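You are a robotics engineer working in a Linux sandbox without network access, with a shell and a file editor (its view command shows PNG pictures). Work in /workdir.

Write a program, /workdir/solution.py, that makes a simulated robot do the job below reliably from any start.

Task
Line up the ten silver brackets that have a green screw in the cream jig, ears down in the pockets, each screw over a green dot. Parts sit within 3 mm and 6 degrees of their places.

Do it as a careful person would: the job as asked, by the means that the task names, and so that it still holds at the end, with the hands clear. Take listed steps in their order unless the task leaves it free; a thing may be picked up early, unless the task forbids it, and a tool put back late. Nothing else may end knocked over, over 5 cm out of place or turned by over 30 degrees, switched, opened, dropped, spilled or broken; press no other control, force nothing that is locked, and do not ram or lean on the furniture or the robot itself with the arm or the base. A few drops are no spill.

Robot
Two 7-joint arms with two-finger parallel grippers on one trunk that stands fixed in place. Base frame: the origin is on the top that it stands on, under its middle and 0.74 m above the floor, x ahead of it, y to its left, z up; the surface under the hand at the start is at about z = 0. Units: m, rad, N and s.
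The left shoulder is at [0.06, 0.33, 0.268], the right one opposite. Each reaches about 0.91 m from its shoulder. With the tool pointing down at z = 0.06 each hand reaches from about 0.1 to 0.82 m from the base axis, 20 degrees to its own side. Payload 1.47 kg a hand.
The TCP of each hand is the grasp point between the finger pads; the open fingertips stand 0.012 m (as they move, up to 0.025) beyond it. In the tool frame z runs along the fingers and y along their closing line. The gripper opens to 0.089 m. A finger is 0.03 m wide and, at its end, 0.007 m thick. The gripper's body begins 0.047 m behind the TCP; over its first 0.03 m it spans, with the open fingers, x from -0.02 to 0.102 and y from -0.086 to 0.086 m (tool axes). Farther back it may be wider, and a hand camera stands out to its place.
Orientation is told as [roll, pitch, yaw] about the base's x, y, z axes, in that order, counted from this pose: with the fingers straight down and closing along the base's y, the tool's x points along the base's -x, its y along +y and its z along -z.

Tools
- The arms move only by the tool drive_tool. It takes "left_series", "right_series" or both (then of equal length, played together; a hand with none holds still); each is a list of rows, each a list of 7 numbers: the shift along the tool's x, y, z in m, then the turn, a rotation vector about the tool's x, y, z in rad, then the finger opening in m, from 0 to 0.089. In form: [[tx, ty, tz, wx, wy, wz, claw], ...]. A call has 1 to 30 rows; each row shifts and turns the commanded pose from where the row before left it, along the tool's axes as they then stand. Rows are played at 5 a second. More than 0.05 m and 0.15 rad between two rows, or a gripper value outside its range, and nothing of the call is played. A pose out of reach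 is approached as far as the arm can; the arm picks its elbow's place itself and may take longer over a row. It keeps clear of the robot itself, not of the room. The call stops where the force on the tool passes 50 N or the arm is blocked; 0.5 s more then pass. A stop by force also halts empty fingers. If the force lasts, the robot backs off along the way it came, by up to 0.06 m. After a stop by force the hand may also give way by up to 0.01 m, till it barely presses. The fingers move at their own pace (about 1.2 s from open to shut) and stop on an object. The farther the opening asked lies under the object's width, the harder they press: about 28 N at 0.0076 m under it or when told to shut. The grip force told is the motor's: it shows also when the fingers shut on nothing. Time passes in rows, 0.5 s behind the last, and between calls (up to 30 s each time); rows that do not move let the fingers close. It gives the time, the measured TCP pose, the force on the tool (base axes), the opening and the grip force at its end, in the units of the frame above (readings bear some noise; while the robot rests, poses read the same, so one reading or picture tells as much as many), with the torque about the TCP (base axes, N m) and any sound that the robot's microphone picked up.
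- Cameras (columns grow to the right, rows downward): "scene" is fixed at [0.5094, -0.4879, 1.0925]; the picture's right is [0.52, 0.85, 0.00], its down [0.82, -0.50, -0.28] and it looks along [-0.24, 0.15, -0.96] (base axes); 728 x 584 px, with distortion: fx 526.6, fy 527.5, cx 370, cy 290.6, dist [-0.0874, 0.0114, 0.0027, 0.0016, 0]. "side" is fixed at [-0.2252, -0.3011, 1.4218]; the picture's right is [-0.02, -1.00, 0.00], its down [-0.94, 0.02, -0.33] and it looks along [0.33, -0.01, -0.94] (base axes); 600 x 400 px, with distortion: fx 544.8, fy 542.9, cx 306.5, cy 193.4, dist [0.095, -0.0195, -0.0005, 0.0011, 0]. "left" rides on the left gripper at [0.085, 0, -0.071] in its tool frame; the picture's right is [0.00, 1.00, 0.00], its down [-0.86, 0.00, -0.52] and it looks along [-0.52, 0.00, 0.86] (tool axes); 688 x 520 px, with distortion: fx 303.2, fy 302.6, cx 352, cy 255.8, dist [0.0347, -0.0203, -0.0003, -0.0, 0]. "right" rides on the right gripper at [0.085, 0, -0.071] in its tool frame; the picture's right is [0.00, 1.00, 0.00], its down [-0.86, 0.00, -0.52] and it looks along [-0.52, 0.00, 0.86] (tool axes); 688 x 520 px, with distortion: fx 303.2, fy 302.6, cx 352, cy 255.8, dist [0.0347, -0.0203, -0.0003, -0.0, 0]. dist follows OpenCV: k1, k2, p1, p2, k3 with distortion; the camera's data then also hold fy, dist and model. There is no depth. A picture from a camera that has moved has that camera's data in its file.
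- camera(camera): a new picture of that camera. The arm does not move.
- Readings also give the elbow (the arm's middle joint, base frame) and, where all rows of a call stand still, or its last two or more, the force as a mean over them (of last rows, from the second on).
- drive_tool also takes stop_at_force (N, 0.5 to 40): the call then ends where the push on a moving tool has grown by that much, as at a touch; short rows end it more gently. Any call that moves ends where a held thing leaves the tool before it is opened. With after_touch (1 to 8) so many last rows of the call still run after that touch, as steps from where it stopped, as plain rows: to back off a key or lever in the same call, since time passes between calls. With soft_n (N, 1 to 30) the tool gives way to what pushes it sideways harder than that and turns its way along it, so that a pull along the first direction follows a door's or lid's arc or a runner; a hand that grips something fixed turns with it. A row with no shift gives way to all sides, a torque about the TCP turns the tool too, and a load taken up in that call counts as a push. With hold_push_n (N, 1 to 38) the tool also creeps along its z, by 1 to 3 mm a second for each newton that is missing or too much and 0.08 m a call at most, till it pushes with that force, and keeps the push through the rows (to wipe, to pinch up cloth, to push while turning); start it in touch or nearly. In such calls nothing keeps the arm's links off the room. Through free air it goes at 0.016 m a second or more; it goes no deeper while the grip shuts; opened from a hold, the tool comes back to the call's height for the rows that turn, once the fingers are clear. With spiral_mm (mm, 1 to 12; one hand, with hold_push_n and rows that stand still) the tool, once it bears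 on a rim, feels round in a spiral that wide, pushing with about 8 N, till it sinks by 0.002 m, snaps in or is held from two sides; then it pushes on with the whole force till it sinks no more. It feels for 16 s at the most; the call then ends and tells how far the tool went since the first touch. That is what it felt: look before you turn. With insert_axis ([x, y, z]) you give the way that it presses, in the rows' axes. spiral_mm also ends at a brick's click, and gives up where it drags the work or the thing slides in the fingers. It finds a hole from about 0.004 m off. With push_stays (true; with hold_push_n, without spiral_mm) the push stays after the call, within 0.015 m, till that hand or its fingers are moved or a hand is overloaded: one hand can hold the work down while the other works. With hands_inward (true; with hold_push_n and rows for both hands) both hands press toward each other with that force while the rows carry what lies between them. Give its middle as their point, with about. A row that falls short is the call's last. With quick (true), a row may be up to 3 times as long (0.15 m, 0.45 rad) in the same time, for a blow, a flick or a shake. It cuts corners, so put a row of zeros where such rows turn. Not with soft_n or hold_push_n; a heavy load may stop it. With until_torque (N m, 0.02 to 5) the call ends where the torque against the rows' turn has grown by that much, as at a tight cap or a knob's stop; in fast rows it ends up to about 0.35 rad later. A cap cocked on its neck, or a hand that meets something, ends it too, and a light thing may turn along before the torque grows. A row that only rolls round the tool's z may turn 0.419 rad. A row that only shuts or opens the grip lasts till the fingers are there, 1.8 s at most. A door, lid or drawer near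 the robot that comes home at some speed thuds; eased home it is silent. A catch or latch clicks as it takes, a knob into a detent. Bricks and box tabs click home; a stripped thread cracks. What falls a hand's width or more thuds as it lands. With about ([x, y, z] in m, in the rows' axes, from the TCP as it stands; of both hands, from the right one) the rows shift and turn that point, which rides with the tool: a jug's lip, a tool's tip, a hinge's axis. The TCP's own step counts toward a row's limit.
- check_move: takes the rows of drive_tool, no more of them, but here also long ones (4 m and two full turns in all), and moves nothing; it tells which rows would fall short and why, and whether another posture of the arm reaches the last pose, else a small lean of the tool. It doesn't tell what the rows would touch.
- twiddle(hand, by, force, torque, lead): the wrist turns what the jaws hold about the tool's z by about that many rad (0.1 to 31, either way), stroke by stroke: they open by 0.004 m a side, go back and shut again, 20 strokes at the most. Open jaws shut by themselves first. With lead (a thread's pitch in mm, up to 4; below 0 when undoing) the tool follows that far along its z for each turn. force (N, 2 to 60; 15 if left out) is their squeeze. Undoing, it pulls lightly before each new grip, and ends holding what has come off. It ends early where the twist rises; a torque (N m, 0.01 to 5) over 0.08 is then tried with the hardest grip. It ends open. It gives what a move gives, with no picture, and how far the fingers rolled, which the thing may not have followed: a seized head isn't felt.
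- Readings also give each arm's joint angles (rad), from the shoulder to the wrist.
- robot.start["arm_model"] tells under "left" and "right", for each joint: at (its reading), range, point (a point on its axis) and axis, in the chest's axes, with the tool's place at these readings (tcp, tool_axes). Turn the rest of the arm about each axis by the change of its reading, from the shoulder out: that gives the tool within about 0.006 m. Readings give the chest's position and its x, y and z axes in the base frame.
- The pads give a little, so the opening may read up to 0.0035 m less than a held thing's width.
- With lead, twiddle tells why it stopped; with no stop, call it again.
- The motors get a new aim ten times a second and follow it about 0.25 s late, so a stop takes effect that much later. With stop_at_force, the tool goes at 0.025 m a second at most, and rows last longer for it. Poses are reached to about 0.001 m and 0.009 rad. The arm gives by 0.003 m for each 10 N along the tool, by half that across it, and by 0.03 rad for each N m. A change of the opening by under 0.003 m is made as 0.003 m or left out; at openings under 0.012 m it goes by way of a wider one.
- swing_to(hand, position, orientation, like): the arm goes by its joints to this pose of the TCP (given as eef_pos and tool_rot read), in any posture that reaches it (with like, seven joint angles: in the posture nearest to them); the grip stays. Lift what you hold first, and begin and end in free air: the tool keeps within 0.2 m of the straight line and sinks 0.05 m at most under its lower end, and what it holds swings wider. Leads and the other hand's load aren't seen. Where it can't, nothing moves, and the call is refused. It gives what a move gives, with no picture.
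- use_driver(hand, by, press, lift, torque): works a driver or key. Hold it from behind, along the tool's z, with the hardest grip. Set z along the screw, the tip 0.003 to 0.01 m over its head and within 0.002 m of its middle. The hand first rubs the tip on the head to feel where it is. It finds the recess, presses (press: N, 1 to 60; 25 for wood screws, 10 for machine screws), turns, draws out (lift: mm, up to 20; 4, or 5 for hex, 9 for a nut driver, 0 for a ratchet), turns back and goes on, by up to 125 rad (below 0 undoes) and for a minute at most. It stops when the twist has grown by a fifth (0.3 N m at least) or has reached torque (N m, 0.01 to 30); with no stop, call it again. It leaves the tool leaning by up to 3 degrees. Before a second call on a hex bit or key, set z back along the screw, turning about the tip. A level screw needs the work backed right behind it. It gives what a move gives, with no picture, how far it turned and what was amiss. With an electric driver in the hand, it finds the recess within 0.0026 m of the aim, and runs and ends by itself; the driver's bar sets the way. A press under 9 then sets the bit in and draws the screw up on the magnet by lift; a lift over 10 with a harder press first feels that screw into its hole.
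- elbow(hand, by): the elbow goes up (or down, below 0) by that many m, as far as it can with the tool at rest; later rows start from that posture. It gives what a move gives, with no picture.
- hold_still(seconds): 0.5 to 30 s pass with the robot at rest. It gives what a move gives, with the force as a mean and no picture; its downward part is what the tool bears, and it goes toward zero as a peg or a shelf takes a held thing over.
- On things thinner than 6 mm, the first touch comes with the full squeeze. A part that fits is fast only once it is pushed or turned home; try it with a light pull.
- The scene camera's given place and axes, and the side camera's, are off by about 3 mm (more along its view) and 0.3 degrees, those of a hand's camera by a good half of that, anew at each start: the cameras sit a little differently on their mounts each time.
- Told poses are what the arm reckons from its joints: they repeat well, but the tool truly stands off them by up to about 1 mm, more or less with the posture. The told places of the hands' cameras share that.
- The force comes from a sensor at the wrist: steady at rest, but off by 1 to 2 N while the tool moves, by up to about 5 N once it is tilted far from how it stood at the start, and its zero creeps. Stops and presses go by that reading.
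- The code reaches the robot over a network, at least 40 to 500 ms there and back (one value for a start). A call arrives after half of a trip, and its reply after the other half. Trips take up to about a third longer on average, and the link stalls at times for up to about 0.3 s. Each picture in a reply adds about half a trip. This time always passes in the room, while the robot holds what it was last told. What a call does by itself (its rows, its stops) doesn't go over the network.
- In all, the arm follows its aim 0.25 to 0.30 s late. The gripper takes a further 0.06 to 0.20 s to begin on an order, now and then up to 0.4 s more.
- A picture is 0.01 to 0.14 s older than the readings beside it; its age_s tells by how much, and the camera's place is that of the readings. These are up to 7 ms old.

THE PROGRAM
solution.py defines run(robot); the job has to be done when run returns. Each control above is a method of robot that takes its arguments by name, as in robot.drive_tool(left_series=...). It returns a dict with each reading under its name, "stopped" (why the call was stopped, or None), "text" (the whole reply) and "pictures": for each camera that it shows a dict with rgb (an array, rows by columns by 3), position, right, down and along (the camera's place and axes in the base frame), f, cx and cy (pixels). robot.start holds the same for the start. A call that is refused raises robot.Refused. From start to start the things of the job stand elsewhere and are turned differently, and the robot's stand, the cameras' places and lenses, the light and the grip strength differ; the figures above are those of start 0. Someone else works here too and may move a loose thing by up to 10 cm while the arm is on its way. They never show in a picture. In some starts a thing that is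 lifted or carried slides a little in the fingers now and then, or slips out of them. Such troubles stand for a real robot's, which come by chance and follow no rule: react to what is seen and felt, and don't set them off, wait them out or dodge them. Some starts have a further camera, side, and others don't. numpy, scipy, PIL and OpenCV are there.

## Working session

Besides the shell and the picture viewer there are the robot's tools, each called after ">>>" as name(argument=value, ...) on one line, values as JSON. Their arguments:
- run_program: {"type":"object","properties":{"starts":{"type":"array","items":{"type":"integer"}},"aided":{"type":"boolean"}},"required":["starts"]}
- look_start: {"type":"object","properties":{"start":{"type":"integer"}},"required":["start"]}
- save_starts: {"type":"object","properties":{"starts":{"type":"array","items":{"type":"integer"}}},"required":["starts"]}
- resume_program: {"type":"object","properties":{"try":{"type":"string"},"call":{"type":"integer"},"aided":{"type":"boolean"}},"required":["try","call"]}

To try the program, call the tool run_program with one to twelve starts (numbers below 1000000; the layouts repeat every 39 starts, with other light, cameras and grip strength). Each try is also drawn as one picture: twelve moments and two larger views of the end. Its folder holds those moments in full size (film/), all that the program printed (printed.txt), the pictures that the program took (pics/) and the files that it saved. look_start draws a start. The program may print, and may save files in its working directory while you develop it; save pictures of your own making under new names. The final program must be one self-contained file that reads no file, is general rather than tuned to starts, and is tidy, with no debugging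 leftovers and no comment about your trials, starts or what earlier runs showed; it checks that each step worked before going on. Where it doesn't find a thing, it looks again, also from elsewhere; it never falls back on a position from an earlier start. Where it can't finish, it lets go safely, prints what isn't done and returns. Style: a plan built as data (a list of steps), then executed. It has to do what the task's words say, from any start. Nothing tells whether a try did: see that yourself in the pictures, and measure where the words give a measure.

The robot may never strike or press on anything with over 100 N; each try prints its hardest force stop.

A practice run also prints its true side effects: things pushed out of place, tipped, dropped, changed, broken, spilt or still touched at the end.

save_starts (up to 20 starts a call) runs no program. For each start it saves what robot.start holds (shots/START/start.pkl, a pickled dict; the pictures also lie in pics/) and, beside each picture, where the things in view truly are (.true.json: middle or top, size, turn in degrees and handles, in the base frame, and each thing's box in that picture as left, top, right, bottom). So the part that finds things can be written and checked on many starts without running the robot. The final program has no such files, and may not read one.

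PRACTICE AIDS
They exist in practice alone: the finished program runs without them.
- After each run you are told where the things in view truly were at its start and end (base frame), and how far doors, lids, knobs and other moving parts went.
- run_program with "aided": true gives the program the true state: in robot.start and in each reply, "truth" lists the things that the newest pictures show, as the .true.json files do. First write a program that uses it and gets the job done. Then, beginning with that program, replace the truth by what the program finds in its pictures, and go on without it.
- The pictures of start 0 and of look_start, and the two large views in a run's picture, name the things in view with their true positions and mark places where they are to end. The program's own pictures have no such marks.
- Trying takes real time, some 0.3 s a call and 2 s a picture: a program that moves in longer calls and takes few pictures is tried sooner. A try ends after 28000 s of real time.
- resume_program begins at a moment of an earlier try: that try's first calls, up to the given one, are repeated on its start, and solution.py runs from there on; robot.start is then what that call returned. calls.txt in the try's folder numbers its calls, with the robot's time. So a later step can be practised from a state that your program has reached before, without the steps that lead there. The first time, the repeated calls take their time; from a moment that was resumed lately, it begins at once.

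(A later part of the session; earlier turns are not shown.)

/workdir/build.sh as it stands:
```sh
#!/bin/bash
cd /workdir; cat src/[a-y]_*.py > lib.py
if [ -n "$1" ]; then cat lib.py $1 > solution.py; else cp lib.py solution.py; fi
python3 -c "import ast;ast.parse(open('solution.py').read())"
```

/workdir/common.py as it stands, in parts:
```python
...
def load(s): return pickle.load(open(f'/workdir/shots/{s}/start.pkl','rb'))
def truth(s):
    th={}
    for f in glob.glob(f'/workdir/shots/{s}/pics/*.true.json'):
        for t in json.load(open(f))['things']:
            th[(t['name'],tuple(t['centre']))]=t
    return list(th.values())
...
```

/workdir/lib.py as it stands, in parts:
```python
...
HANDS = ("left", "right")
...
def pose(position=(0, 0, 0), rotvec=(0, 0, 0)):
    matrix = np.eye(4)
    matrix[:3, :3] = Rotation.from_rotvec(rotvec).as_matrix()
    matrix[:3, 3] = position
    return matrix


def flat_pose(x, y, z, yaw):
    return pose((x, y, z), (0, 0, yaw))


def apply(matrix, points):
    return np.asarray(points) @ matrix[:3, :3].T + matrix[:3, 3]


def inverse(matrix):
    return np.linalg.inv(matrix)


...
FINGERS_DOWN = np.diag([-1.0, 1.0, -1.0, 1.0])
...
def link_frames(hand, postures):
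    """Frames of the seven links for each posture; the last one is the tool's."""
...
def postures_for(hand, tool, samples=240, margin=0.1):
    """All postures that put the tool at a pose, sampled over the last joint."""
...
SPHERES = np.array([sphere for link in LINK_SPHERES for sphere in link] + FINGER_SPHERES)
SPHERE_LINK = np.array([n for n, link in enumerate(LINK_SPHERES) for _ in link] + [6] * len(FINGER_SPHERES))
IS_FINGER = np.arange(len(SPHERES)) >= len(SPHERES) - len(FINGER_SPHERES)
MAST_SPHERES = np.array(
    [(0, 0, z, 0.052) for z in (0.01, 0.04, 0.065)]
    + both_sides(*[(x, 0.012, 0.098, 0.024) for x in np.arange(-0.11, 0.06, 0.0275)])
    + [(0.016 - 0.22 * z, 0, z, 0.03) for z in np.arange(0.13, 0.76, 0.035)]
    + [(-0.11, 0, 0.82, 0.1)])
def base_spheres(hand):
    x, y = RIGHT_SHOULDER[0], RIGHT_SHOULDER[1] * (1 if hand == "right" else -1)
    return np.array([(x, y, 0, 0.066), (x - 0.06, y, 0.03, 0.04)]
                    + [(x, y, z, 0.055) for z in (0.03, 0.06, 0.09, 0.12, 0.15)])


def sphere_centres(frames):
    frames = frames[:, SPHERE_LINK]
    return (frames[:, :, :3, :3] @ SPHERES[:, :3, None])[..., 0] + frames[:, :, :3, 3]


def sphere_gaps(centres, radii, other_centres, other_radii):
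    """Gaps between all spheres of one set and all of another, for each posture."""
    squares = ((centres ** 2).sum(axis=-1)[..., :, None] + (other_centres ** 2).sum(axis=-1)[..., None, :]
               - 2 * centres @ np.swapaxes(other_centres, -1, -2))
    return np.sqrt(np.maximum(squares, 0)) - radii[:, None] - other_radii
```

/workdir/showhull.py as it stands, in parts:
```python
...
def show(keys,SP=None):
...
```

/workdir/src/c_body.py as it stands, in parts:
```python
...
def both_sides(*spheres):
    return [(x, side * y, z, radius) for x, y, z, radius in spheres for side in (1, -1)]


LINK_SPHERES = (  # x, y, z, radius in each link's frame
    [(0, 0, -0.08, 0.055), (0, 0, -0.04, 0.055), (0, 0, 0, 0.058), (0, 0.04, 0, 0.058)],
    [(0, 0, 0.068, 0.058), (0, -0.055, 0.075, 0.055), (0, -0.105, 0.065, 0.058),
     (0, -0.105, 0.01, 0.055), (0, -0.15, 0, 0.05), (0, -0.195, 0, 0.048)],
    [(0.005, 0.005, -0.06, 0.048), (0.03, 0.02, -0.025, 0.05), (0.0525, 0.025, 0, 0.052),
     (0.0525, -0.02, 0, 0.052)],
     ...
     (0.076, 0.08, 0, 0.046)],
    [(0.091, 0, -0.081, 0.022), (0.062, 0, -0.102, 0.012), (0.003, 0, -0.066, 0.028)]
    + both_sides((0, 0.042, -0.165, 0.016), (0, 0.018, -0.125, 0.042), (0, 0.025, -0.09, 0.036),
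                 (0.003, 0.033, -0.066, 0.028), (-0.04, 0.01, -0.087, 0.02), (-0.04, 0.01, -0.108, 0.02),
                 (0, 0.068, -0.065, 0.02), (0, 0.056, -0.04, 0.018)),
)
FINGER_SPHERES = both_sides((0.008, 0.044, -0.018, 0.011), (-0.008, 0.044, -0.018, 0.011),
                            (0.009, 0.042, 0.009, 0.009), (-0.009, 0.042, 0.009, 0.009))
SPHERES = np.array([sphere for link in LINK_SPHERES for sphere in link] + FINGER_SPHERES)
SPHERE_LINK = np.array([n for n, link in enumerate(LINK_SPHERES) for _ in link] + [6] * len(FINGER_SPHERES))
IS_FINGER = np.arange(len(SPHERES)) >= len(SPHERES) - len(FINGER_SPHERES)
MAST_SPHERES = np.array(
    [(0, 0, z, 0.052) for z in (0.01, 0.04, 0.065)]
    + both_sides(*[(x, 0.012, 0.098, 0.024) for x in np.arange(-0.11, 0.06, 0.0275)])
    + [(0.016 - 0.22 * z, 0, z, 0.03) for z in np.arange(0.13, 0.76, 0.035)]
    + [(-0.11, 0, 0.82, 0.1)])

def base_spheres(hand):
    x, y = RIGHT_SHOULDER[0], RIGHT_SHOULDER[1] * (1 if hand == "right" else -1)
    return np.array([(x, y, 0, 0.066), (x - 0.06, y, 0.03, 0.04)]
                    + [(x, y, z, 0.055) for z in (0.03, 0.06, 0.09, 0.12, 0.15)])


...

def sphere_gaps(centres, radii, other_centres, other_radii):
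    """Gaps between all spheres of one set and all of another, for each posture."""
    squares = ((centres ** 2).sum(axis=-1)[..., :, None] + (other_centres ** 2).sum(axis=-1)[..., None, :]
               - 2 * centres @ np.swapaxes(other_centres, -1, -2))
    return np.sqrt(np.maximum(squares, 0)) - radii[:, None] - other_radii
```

```bash
cd /workdir
cat > feas.py <<'E'
from lib import *
from common import truth,load
import sys,time
RAD=SPHERES[:,3]
def clearance(h,Q,wy,wx,leaf):
    C=sphere_centres(link_frames(h,Q)); out={}
    out['wall']=np.minimum((C[...,1]-wy-RAD).min(1),(wx-C[...,0]-RAD).min(1))-0.02
    P=apply(inverse(leaf),C); sl=np.array([-0.265,0.193]);sl/=np.linalg.norm(sl)
    d=np.maximum(np.maximum(P[...,0]*sl[0]+P[...,2]*sl[1],P[...,2]-0.265),-P[...,0]); e=np.abs(P[...,1])-0.21
    out['leaf']=(np.hypot(np.maximum(d,0),np.maximum(e,0))-RAD).min(1)-0.008
    out['table']=(C[...,2]-RAD)[:,~IS_FINGER].min(1)-0.02
    B=np.vstack([base_spheres('left'),base_spheres('right')]); s=SPHERE_LINK>=3
    out['base']=(sphere_gaps(C[:,s],RAD[s]+0.008*IS_FINGER[s],B[:,:3],B[:,3])).min((1,2))-0.018
    out['mast']=sphere_gaps(C,RAD,MAST_SPHERES[:,:3],MAST_SPHERES[:,3]).min((1,2))-0.002
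    a=SPHERE_LINK>=4;b=SPHERE_LINK<=1
    out['self']=sphere_gaps(C[:,a],RAD[a],C[:,b],RAD[b]).min((1,2))-0.02
    a=SPHERE_LINK==6;b=(SPHERE_LINK>=2)&(SPHERE_LINK<=4)
    out['fore']=sphere_gaps(C[:,a],RAD[a],C[:,b],RAD[b]).min((1,2))-0.015
    return out
def grip(flip,tilt):
    h=0.004+0.015*abs(np.sin(tilt))
    return flat_pose(0,0,h,flip*np.pi/2)@FINGERS_DOWN@pose(rotvec=(0,tilt,0))@pose((0,0,-0.0194))
if __name__=='__main__':
  hard=[]
  for s in range(39):
    T=truth(s); bare=max([t['centre'] for t in T if 'bare' in t['name']],key=lambda c:c[1]); jx,jy=bare[0]-0.155,bare[1]-0.158
    lf=[t for t in T if t['name']=='leaflet']; c=lf[0]['centre'] if lf else (jx+0.339,jy); yaw=np.radians(lf[0]['yaw']+90) if lf else 0
    leaf=flat_pose(c[0],c[1],0,yaw)@pose((-0.0965,0,0))
    for t in T:
        if t['name']!='zinc bracket': continue
        Bp=flat_pose(*t['centre'][:2],0,np.radians(t['yaw'])); best=[]
        for tilt in (0,15,-15,30,-30,-45,-55):
            for h in HANDS:
                for flip in(1,-1):
                    G=Bp@grip(flip,np.radians(tilt)); Q=postures_for(h,G)
                    if not len(Q): continue
                    o=clearance(h,Q,jy-0.55,jx+0.46,leaf); c_=np.min(list(o.values()),0); i=c_.argmax()
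                    best.append((round(min(c_[i],0.01),4),-abs(tilt),tilt,h,flip,min(o,key=lambda k:o[k][i]),int((c_>0).sum()),Q[i].round(1).tolist()))
            if tilt<=0 and best and max(best)[0]>=0.01: break
        b=max(best)
        if b[0]<0.01 or b[1]!=0: print(s,round(jx,2),round(jy,2),t['centre'][:2],t['yaw'],b)
E
time python3 feas.py | sed 's/np.float64//'
```

```text
0 0.3 -0.3 [0.327, -0.752] 68.0 (0.01, -30, 30, 'right', 1, 'wall', 308, [-2.1, 1.0, 1.3, 2.1, 1.8, -0.6, -2.8])
1 0.3 0.0 [0.136, 0.069] -171.0 (0.01, -15, 15, 'right', -1, 'mast', 148, [1.3, 0.3, 0.1, 2.2, -0.2, 0.8, 3.0])
1 0.3 0.0 [0.108, -0.177] -92.0 (0.01, -15, 15, 'right', 1, 'base', 152, [0.9, 0.1, -0.2, 2.7, -2.7, -0.5, 0.4])
2 0.3 -0.1 [0.082, -0.04] 84.0 (0.01, -30, -30, 'right', 1, 'mast', 249, [2.2, 0.0, -1.0, 2.7, 0.8, 0.7, 0.6])
3 0.3 -0.1 [0.039, 0.123] -119.0 (0.01, -30, 30, 'right', -1, 'mast', 34, [1.3, 0.6, 0.6, 1.9, -0.7, 1.2, 2.8])
4 0.3 -0.1 [0.14, -0.441] -108.0 (0.01, -15, -15, 'right', -1, 'base', 127, [-1.6, 0.2, 1.0, 2.7, 2.7, -0.6, -3.0])
6 0.25 -0.35 [0.11, -0.011] 131.0 (0.01, -30, 30, 'right', -1, 'mast', 179, [0.7, 0.9, 0.7, 1.8, 2.8, -1.1, 0.8])
6 0.25 -0.35 [0.081, -0.191] 44.0 (0.01, -30, 30, 'right', 1, 'base', 99, [-2.4, 1.7, -1.5, 2.9, 1.2, 1.8, 1.7])
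6 0.25 -0.35 [0.274, -0.811] -162.0 (0.01, -15, -15, 'right', 1, 'table', 246, [-1.3, 0.4, 0.1, 2.3, -0.3, 0.2, -2.8])
6 0.25 -0.35 [0.058, -0.478] -70.0 (0.01, -30, 30, 'right', -1, 'base', 217, [0.6, 0.3, -2.6, 3.0, 0.6, 0.9, -2.9])
6 0.25 -0.35 [0.139, -0.423] 91.0 ((-0.0064), -30, 30, 'right', -1, 'base', 0, [0.9, 1.7, -1.5, 2.8, -2.0, -1.5, -1.9])
7 0.2 -0.3 [0.13, 0.003] 43.0 (0.01, -15, -15, 'right', 1, 'mast', 300, [2.8, -0.0, -1.5, 2.8, 0.8, 0.3, 1.4])
8 0.3 -0.1 [0.611, 0.183] 120.0 ((0.004), -15, 15, 'left', -1, 'leaf', 79, [-2.7, -0.8, 2.8, 1.5, 0.5, 1.1, -2.7])
8 0.3 -0.1 [0.175, -0.273] -52.0 (0.01, -15, -15, 'right', -1, 'base', 161, [-0.2, 0.2, 0.8, 2.7, 2.9, -0.6, -2.9])
9 0.25 -0.05 [0.092, 0.231] -165.0 ((0.0096), -30, -30, 'right', -1, 'base', 357, [0.3, 1.0, 1.1, 2.1, -1.7, 0.5, -2.4])
9 0.25 -0.05 [0.226, 0.322] 3.0 (0.01, -15, 15, 'right', -1, 'base', 94, [1.8, 0.9, -0.7, 1.5, 0.9, 0.7, -0.9])
9 0.25 -0.05 [0.175, -0.409] -151.0 ((0.0071), 0, 0, 'right', -1, 'base', 77, [0.9, 0.6, -1.9, 3.1, -2.0, -0.7, 2.1])
9 0.25 -0.05 [0.053, -0.217] -18.0 ((0.0047), -30, -30, 'right', -1, 'base', 186, [-1.3, -0.4, 2.6, 2.6, -2.8, -0.8, 2.9])
10 0.25 -0.05 [0.042, 0.226] -180.0 ((0.0062), -30, -30, 'right', -1, 'base', 254, [0.6, 0.7, 0.9, 2.2, -1.8, 0.4, -1.8])
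10 0.25 -0.05 [0.102, 0.117] 75.0 (0.01, -15, 15, 'right', -1, 'mast', 227, [-2.6, -0.4, -2.4, 2.3, -0.1, 0.5, -1.5])
10 0.25 -0.05 [0.193, -0.369] -15.0 ((-0.0122), -30, 30, 'right', 1, 'base', 0, [-2.7, -0.3, -2.9, 2.8, 2.5, -0.6, -0.0])
10 0.25 -0.05 [0.324, -0.533] 25.0 (0.01, -15, -15, 'right', -1, 'wall', 140, [1.3, 0.1, -2.0, 2.9, -0.5, 0.0, -2.2])
13 0.3 -0.1 [0.152, -0.231] 110.0 (0.01, -15, -15, 'right', 1, 'base', 154, [1.5, 0.3, -1.0, 2.7, -2.7, -0.6, 2.9])
14 0.3 0.0 [0.192, 0.314] 67.0 (0.01, -15, -15, 'right', 1, 'base', 78, [1.6, 0.9, -0.4, 1.4, 0.7, 1.0, 1.3])
14 0.3 0.0 [0.212, -0.31] -144.0 (0.01, -15, 15, 'right', 1, 'base', 87, [-2.9, -0.2, 2.6, 2.7, -2.7, -0.6, 0.2])
15 0.3 -0.05 [0.561, -0.333] -101.0 (0.01, -15, 15, 'right', -1, 'leaf', 256, [-2.0, -0.8, 2.1, 2.3, 1.3, 0.6, -0.7])
16 0.3 -0.4 [0.59, -0.111] 137.0 (0.01, -15, 15, 'right', -1, 'leaf', 64, [-2.0, -1.3, 1.9, 1.4, 1.0, 1.5, 2.2])
16 0.3 -0.4 [0.178, -0.329] 94.0 (0.01, -15, -15, 'right', 1, 'base', 146, [-0.9, 0.2, 1.0, 2.7, 2.9, -0.6, -2.8])
18 0.25 -0.05 [0.27, -0.512] 7.0 (0.01, -15, -15, 'right', -1, 'table', 242, [0.1, 0.2, -0.4, 2.6, 2.6, -0.3, 1.6])
19 0.3 0.0 [0.186, 0.373] -57.0 (0.01, -15, -15, 'left', -1, 'base', 175, [-1.2, 0.2, 0.9, 2.7, 2.9, -0.6, -2.7])
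19 0.3 0.0 [0.189, -0.278] 133.0 (0.01, -15, -15, 'right', 1, 'base', 159, [1.5, 0.3, -1.2, 2.7, -2.8, -0.6, 2.4])
20 0.3 -0.05 [0.176, 0.277] 146.0 ((-0.0116), -30, 30, 'left', -1, 'base', 0, [0.9, 1.1, -1.3, 2.9, -1.9, -1.4, -0.8])
20 0.3 -0.05 [0.119, -0.06] -92.0 (0.01, -15, -15, 'right', -1, 'mast', 222, [2.5, -1.1, -1.6, 2.8, -1.2, 1.0, 2.0])
20 0.3 -0.05 [0.184, -0.345] -86.0 (0.01, -15, -15, 'right', -1, 'base', 134, [1.2, 0.8, -1.6, 2.8, -2.2, -0.9, 1.8])
22 0.3 -0.1 [0.4, -0.554] 92.0 ((-0.0105), -30, 30, 'right', -1, 'wall', 0, [-2.9, -0.7, 2.4, 2.0, 0.2, 1.1, 2.5])
23 0.3 0.0 [0.093, 0.055] -84.0 (0.01, -30, 30, 'right', 1, 'mast', 222, [1.5, 0.3, -0.2, 2.3, 0.7, 0.9, -2.6])
23 0.3 0.0 [0.167, -0.299] 111.0 (0.01, -30, -30, 'right', 1, 'table', 198, [0.4, -0.3, -0.0, 3.0, -0.0, 0.9, -0.0])
24 0.3 -0.3 [0.088, -0.215] -112.0 ((-0.0205), -30, 30, 'right', -1, 'base', 0, [1.7, 0.3, 0.6, 2.8, 2.5, -0.7, 0.2])
24 0.3 -0.3 [0.479, -0.75] -71.0 ((0.0094), -30, 30, 'right', 1, 'wall', 76, [-1.2, 1.8, 1.9, 1.2, -2.2, 2.3, 2.6])
24 0.3 -0.3 [0.155, -0.414] 174.0 ((-0.0039), -30, 30, 'right', 1, 'base', 0, [-0.5, 0.5, -0.9, 2.7, -2.4, -0.9, -0.4])
26 0.3 0.0 [0.147, 0.027] 113.0 (0.01, -15, -15, 'right', 1, 'table', 205, [1.5, 0.7, -0.4, 1.9, -2.6, -0.9, -2.8])
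26 0.3 0.0 [0.392, -0.466] -88.0 ((-0.0219), -45, -45, 'right', -1, 'wall', 0, [0.6, 1.0, -1.0, 1.9, 0.4, 1.5, -0.7])
26 0.3 0.0 [0.064, -0.201] -18.0 (0.01, -15, -15, 'right', -1, 'base', 139, [-2.8, -0.3, -2.0, 2.7, 2.8, -0.6, -2.5])
27 0.25 -0.1 [0.132, 0.049] -82.0 (0.01, -15, -15, 'right', -1, 'table', 224, [-2.6, -0.9, -2.1, 1.9, 2.5, -0.9, -1.5])
27 0.25 -0.1 [0.076, -0.202] 118.0 ((-0.0021), -30, 30, 'right', -1, 'base', 0, [-1.5, -0.5, 2.3, 2.6, -2.5, -0.8, -0.3])
27 0.25 -0.1 [0.462, -0.557] -45.0 (0.01, -15, -15, 'right', -1, 'wall', 158, [0.4, 0.6, -0.8, 2.2, 0.3, 0.7, -1.4])
28 0.3 -0.3 [0.166, -0.286] -58.0 (0.01, -30, -30, 'right', -1, 'table', 267, [0.1, 0.4, 0.4, 2.5, 2.9, -0.8, -2.9])
28 0.3 -0.3 [0.135, -0.022] -121.0 (0.01, -15, -15, 'right', -1, 'mast', 264, [-0.6, 1.3, 1.5, 2.7, -1.4, 1.0, 2.6])
29 0.3 0.0 [0.176, 0.315] 76.0 (0.01, -15, -15, 'right', 1, 'base', 74, [0.7, 1.2, 1.0, 1.3, -0.8, 1.1, 1.9])
29 0.3 0.0 [0.2, -0.318] -11.0 ((0.0019), -30, 30, 'right', 1, 'base', 151, [1.9, 1.0, -1.4, 2.7, -2.4, -0.8, -1.6])
30 0.25 -0.15 [0.105, 0.09] 43.0 ((0.0074), -30, 30, 'right', 1, 'mast', 29, [-1.3, -0.5, 2.9, 2.0, -0.3, 1.1, 2.6])
30 0.25 -0.15 [0.045, -0.188] -83.0 ((-0.0058), -30, 30, 'right', 1, 'base', 0, [1.5, 0.4, -0.7, 2.8, -2.3, -0.7, -0.2])
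30 0.25 -0.15 [0.084, -0.444] 97.0 ((-0.0217), -45, -45, 'right', 1, 'base', 0, [-0.7, 0.6, 0.4, 2.6, 2.5, -0.9, -2.8])
31 0.25 -0.15 [0.065, 0.178] -104.0 (0.01, -30, 30, 'right', 1, 'base', 211, [-2.5, -0.6, -2.4, 2.1, 0.2, 0.5, -1.8])
32 0.3 0.0 [0.175, 0.255] -59.0 ((0.0018), -30, 30, 'right', 1, 'base', 82, [-2.3, -1.2, -2.3, 1.0, -0.4, 1.5, -2.2])
32 0.3 0.0 [0.178, -0.421] -13.0 ((-0.0013), 0, 0, 'right', -1, 'base', 0, [0.2, -0.1, -0.8, 2.9, 2.9, -0.4, 1.4])
32 0.3 0.0 [0.307, -0.465] -75.0 ((-0.0098), -30, 30, 'right', 1, 'wall', 0, [-2.8, -0.8, 2.3, 2.0, -2.8, -1.0, -0.9])
33 0.3 -0.1 [0.105, -0.081] -162.0 (0.01, -15, -15, 'right', -1, 'table', 192, [2.9, -0.2, -1.5, 2.7, 2.8, -0.2, -0.2])
33 0.3 -0.1 [0.118, 0.02] 123.0 (0.01, -30, 30, 'right', -1, 'mast', 183, [0.6, 1.0, 0.9, 1.7, 2.7, -1.2, 1.0])
33 0.3 -0.1 [0.635, -0.463] -86.0 (0.01, -30, 30, 'right', -1, 'leaf', 339, [2.3, -0.9, -2.3, 1.8, 2.0, -0.5, -2.5])
34 0.3 -0.2 [0.159, -0.408] 123.0 ((-0.0113), -30, 30, 'right', -1, 'base', 0, [1.3, 1.9, -1.5, 2.8, -1.9, -1.5, -2.2])
35 0.25 -0.05 [-0.009, 0.207] 55.0 ((-0.0012), -30, 30, 'right', -1, 'base', 0, [1.2, 0.5, 0.4, 2.2, 0.9, 0.3, -1.8])
35 0.25 -0.05 [0.084, -0.192] 74.0 ((-0.0015), -30, 30, 'right', 1, 'base', 0, [2.0, 0.3, 0.3, 2.7, 2.5, -0.7, -0.0])
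37 0.3 -0.2 [0.169, -0.38] 55.0 (0.01, -15, -15, 'right', 1, 'base', 143, [1.6, -0.3, -1.9, 2.7, 2.8, -0.6, -2.5])
real	0m14.232s
user	0m13.678s
sys	0m0.736s
```

```bash
cd /workdir
python3 - <<'E'
s=open('/workdir/src/c_body.py').read()
a=s.index("    [(0.091, 0, -0.081, 0.022)"); b=s.index("MAST_SPHERES")
s=s[:a]+'''    [(0.091, 0, -0.081, 0.022), (0.062, 0, -0.102, 0.012), (0.003, 0, -0.066, 0.028)]
    + both_sides((0, 0.042, -0.165, 0.016), (0, 0.018, -0.125, 0.042), (0, 0.025, -0.09, 0.036),
                 (0.003, 0.033, -0.066, 0.028), (-0.04, 0.01, -0.087, 0.02), (-0.04, 0.01, -0.108, 0.02)),
)
FINGER_SPHERES = both_sides(  # with the fingers wide open
    (0, 0.068, -0.065, 0.02), (0, 0.058, -0.042, 0.018), (0.007, 0.05, -0.02, 0.011), (-0.007, 0.05, -0.02, 0.011),
    (0.009, 0.048, 0.004, 0.009), (-0.009, 0.048, 0.004, 0.009))
SPHERES = np.array([sphere for link in LINK_SPHERES for sphere in link] + FINGER_SPHERES)
RADII = SPHERES[:, 3]
SPHERE_LINK = np.array([n for n, link in enumerate(LINK_SPHERES) for _ in link] + [6] * len(FINGER_SPHERES))
IS_FINGER = np.arange(len(SPHERES)) >= len(SPHERES) - len(FINGER_SPHERES)
WIDE_OPEN = 0.089
FINGER_HALF_WIDTH = 0.015
'''+s[b:]
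a=s.index("def base_spheres"); b=s.index("def sphere_gaps")
s=s[:a]+'''BASE_SPHERES = np.array(both_sides(
    (0.06, 0.33, 0, 0.066), (0, 0.33, 0.03, 0.04), *[(0.06, 0.33, z, 0.055) for z in np.arange(0.03, 0.16, 0.03)]))


def tip_length(opening):
    """How far the fingertips stand beyond the TCP; the fingers swing forward as they shut."""
    return np.sqrt(0.055 ** 2 - (opening / 2 - 0.009) ** 2) - 0.03


def sphere_centres(frames, opening):
    local = SPHERES[:, :3].copy()
    local[IS_FINGER, 1] -= np.sign(local[IS_FINGER, 1]) * (WIDE_OPEN - opening) / 2
    local[IS_FINGER, 2] += tip_length(opening) - tip_length(WIDE_OPEN)
    frames = frames[:, SPHERE_LINK]
    return np.einsum("nsij,sj->nsi", frames[:, :, :3, :3], local) + frames[:, :, :3, 3]


def finger_boxes(opening):
    """Boxes in the tool's frame that hide things from the hand's own camera."""
    pad, tip = opening / 2, tip_length(opening)
    boxes = [((-0.03, -0.06, -0.1), (0.03, 0.06, -0.044))]
    for inner, outer, back, front, half in ((pad - 0.001, pad + 0.009, tip - 0.02, tip + 0.001, 0.016),
                                            (pad - 0.001, pad + 0.016, tip - 0.06, tip - 0.012, 0.017),
                                            (pad, pad + 0.045, tip - 0.1, tip - 0.04, 0.016)):
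        boxes += [((-half, inner, back), (half, outer, front)), ((-half, -outer, back), (half, -inner, front))]
    return np.array(boxes)


def hidden_by_boxes(eye, points, boxes):
    """Whether the line from the eye to each point passes through one of the boxes."""
    rays = points - eye
    rays = np.where(np.abs(rays) < 1e-9, 1e-9, rays)[:, None, None, :]
    shares = (boxes - eye) / rays
    enter, leave = shares.min(axis=2).max(axis=2), shares.max(axis=2).min(axis=2)
    return ((enter < leave) & (enter < 1) & (leave > 0)).any(axis=1)


def hidden_by_spheres(eye, points, centres, radii):
    rays = points - eye
    shares = np.clip(rays @ (centres - eye).T / (rays ** 2).sum(axis=1)[:, None], 0, 1)
    nearest = eye + shares[:, :, None] * rays[:, None, :]
    return (np.linalg.norm(nearest - centres, axis=2) < radii).any(axis=1)


'''+s[b:]
open('/workdir/src/c_body.py','w').write(s)
E
cat > src/d_view.py <<'E'
# ----------------------------------------------------------------- pictures

@dataclass
class View:
    """One picture with its camera; for a hand's camera also the hand's state."""
    rgb: np.ndarray
    camera: np.ndarray
    matrix: np.ndarray
    distortion: np.ndarray
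    hand: str = None
    tool: np.ndarray = None
    opening: float = WIDE_OPEN

    @classmethod
    def of(cls, picture):
        camera = pose(picture["position"])
        camera[:3, :3] = Rotation.from_matrix(
            np.array([picture["right"], picture["down"], picture["along"]]).T).as_matrix()
        matrix = np.array([[picture["f"], 0, picture["cx"]], [0, picture.get("fy", picture["f"]), picture["cy"]],
                           [0, 0, 1]])
        rgb = np.asarray(picture["rgb"], np.float32)
        return cls(rgb, camera, matrix, np.array(picture.get("dist", np.zeros(5)), float))

    @property
    def eye(self):
        return self.camera[:3, 3]

    def project(self, points, camera=None):
        """Pixels of points in the base frame; those far out of view get negative ones."""
        local = apply(inverse(self.camera if camera is None else camera), points)
        depth = np.maximum(local[..., 2], 1e-6)
        x, y = local[..., 0] / depth, local[..., 1] / depth
        k1, k2, p1, p2, k3 = self.distortion
        r2 = x * x + y * y
        radial = 1 + r2 * (k1 + r2 * (k2 + r2 * k3))
        bent = np.stack([x * radial + 2 * p1 * x * y + p2 * (r2 + 2 * x * x),
                         y * radial + p1 * (r2 + 2 * y * y) + 2 * p2 * x * y], axis=-1)
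        return np.where(r2[..., None] < 2.4, bent * np.diag(self.matrix)[:2] + self.matrix[:2, 2], -100.0)

    def on_plane(self, pixels, height):
        """Points at a given height that these pixels show."""
        flat = cv2.undistortPoints(np.array(pixels, float).reshape(-1, 1, 2), self.matrix, self.distortion)[:, 0]
        rays = np.column_stack([flat, np.ones(len(flat))]) @ self.camera[:3, :3].T
        return self.eye + rays * ((height - self.eye[2]) / np.minimum(rays[:, 2:], -1e-6))

    def contains(self, pixels, border=3):
        rows, columns = self.rgb.shape[:2]
        return ((pixels >= border) & (pixels < (columns - 1 - border, rows - 1 - border))).all(axis=-1)

    def shows(self, points):
        """Whether points lie in the picture and clear of the hand's own fingers."""
        shown = self.contains(self.project(points))
        if self.hand:
            to_tool = inverse(self.tool)
            shown &= ~hidden_by_boxes(apply(to_tool, self.eye), apply(to_tool, points), finger_boxes(self.opening))
        return shown

    def pixel_size(self, point):
        """Length on the table that one pixel covers at a point, taken both ways."""
        pixels = self.project(point + np.array([(0, 0, 0), (0.001, 0, 0), (0, 0.001, 0)]))
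        return 0.001 / np.sqrt(max(abs(np.linalg.det(pixels[1:] - pixels[0])), 1e-9))

    def not_blue(self):
        """0 where a pixel has the table's blue, 1 where it has not."""
        red, blue = self.rgb[..., 0], self.rgb[..., 2]
        blueness = cv2.GaussianBlur(blue - red, (0, 0), 0.6) / (cv2.GaussianBlur(blue + red, (0, 0), 0.6) + 8)
        return np.clip((0.52 - blueness) / 0.3, 0, 1)

    def greenness(self):
        """Above 0.5 on the green of dots and screws, near 0 on metal, jig and table."""
        red, green, blue = np.moveaxis(cv2.GaussianBlur(self.rgb, (0, 0), 0.6), 2, 0)
        over_red = (green - red) / (green + red + 12) / 0.4
        not_table = (green / (blue + 4) - 0.62) / 0.3
        return np.clip(np.minimum(over_red, not_table), 0, 1)


def sample(image, pixels):
    """Image values at fractional pixels, given as an array of any shape that ends in 2."""
    grid = pixels.astype(np.float32)
    flat = grid if grid.ndim == 3 else grid.reshape(1, -1, 2)
    if flat.size == 0:
        return np.zeros(grid.shape[:-1] + image.shape[2:], np.float32)
    values = cv2.remap(image, flat, None, cv2.INTER_LINEAR, borderMode=cv2.BORDER_REPLICATE)
    return values.reshape(grid.shape[:-1] + image.shape[2:])


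def plane_grid(low, high, step, height):
    x, y = np.meshgrid(np.arange(low[0], high[0], step), np.arange(low[1], high[1], step), indexing="ij")
    return np.stack([x, y, np.full_like(x, height)], axis=-1)


E
cat > x_t.py <<'E'
from lib import *
from common import load,truth,save
G=plane_grid((-0.15,-1.05),(0.95,1.05),0.005,0)
tiles=[]
for s in range(0,39):
    st=load(s); cnt=np.zeros(G.shape[:2])
    for c,p in st['pictures'].items():
        v=View.of(p); px=v.project(G); b=v.rgb[...,2]
        cnt+=v.contains(px)&(sample(v.not_blue(),px)<0.3)&(sample(b,px)>30)
    m=ndimage.binary_opening(cnt>0,np.ones((3,3)))
    T=truth(s); bare=max([t['centre'] for t in T if 'bare' in t['name']],key=lambda c:c[1]); jx,jy=bare[0]-0.155,bare[1]-0.158
    P=G[m]; print(s,round(jx,2),round(jy,2),'right',round(P[:,1].min()-jy,3),'far',round(P[:,0].max()-jx,3),'left',round(P[:,1].max(),2),'near',round(P[:,0].min()-jx,2))
    if s<20: tiles.append((m[::-1,::-1]*255).astype(np.uint8))
cv2.imwrite('v/a.png',np.vstack([np.hstack(tiles[i*4:i*4+4]) for i in range(5)]))
E
./build.sh; python3 x_t.py
```

```text
0 0.3 -0.3 right -0.54 far 0.445 left 0.75 near -0.36
1 0.3 0.0 right -0.55 far 0.445 left 1.04 near -0.35
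2 0.3 -0.1 right -0.545 far 0.445 left 1.04 near -0.36
3 0.3 -0.1 right -0.535 far 0.445 left 0.63 near -0.35
4 0.3 -0.1 right -0.545 far 0.445 left 0.67 near -0.36
5 0.3 -0.1 right -0.54 far 0.445 left 0.78 near -0.36
6 0.25 -0.35 right -0.55 far 0.465 left 0.87 near -0.36
7 0.2 -0.3 right -0.545 far 0.445 left 0.7 near -0.35
8 0.3 -0.1 right -0.545 far 0.44 left 0.84 near -0.45
9 0.25 -0.05 right -0.55 far 0.455 left 1.03 near -0.36
10 0.25 -0.05 right -0.54 far 0.44 left 0.6 near -0.36
11 0.3 0.0 right -0.545 far 0.445 left 1.04 near -0.36
12 0.3 0.0 right -0.55 far 0.44 left 1.01 near -0.36
13 0.3 -0.1 right -0.545 far 0.44 left 0.74 near -0.35
14 0.3 0.0 right -0.54 far 0.44 left 1.02 near -0.36
15 0.3 -0.05 right -0.545 far 0.445 left 0.7 near -0.45
16 0.3 -0.4 right -0.54 far 0.445 left 0.51 near -0.35
17 0.3 -0.4 right -0.545 far 0.44 left 0.88 near -0.36
18 0.25 -0.05 right -0.545 far 0.44 left 0.65 near -0.36
19 0.3 0.0 right -0.54 far 0.44 left 0.75 near -0.36
20 0.3 -0.05 right -0.545 far 0.445 left 0.96 near -0.36
21 0.3 0.0 right -0.54 far 0.44 left 0.87 near -0.36
22 0.3 -0.1 right -0.54 far 0.445 left 0.72 near -0.36
23 0.3 0.0 right -0.54 far 0.44 left 0.79 near -0.36
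24 0.3 -0.3 right -0.54 far 0.445 left 0.4 near -0.36
25 0.3 0.0 right -0.54 far 0.44 left 0.8 near -0.35
26 0.3 0.0 right -0.555 far 0.445 left 1.04 near -0.36
27 0.25 -0.1 right -0.54 far 0.445 left 0.71 near -0.35
28 0.3 -0.3 right -0.565 far 0.45 left 0.43 near -0.35
29 0.3 0.0 right -0.545 far 0.44 left 0.76 near -0.35
30 0.25 -0.15 right -0.545 far 0.445 left 0.69 near -0.36
31 0.25 -0.15 right -0.545 far 0.445 left 0.77 near -0.35
32 0.3 0.0 right -0.54 far 0.445 left 0.9 near -0.36
33 0.3 -0.1 right -0.55 far 0.445 left 0.87 near -0.36
34 0.3 -0.2 right -0.54 far 0.44 left 0.59 near -0.36
35 0.25 -0.05 right -0.54 far 0.445 left 0.98 near -0.36
36 0.2 -0.2 right -0.54 far 0.445 left 0.6 near -0.35
37 0.3 -0.2 right -0.54 far 0.445 left 0.55 near -0.36
38 0.3 0.0 right -0.54 far 0.45 left 1.01 near -0.45
```

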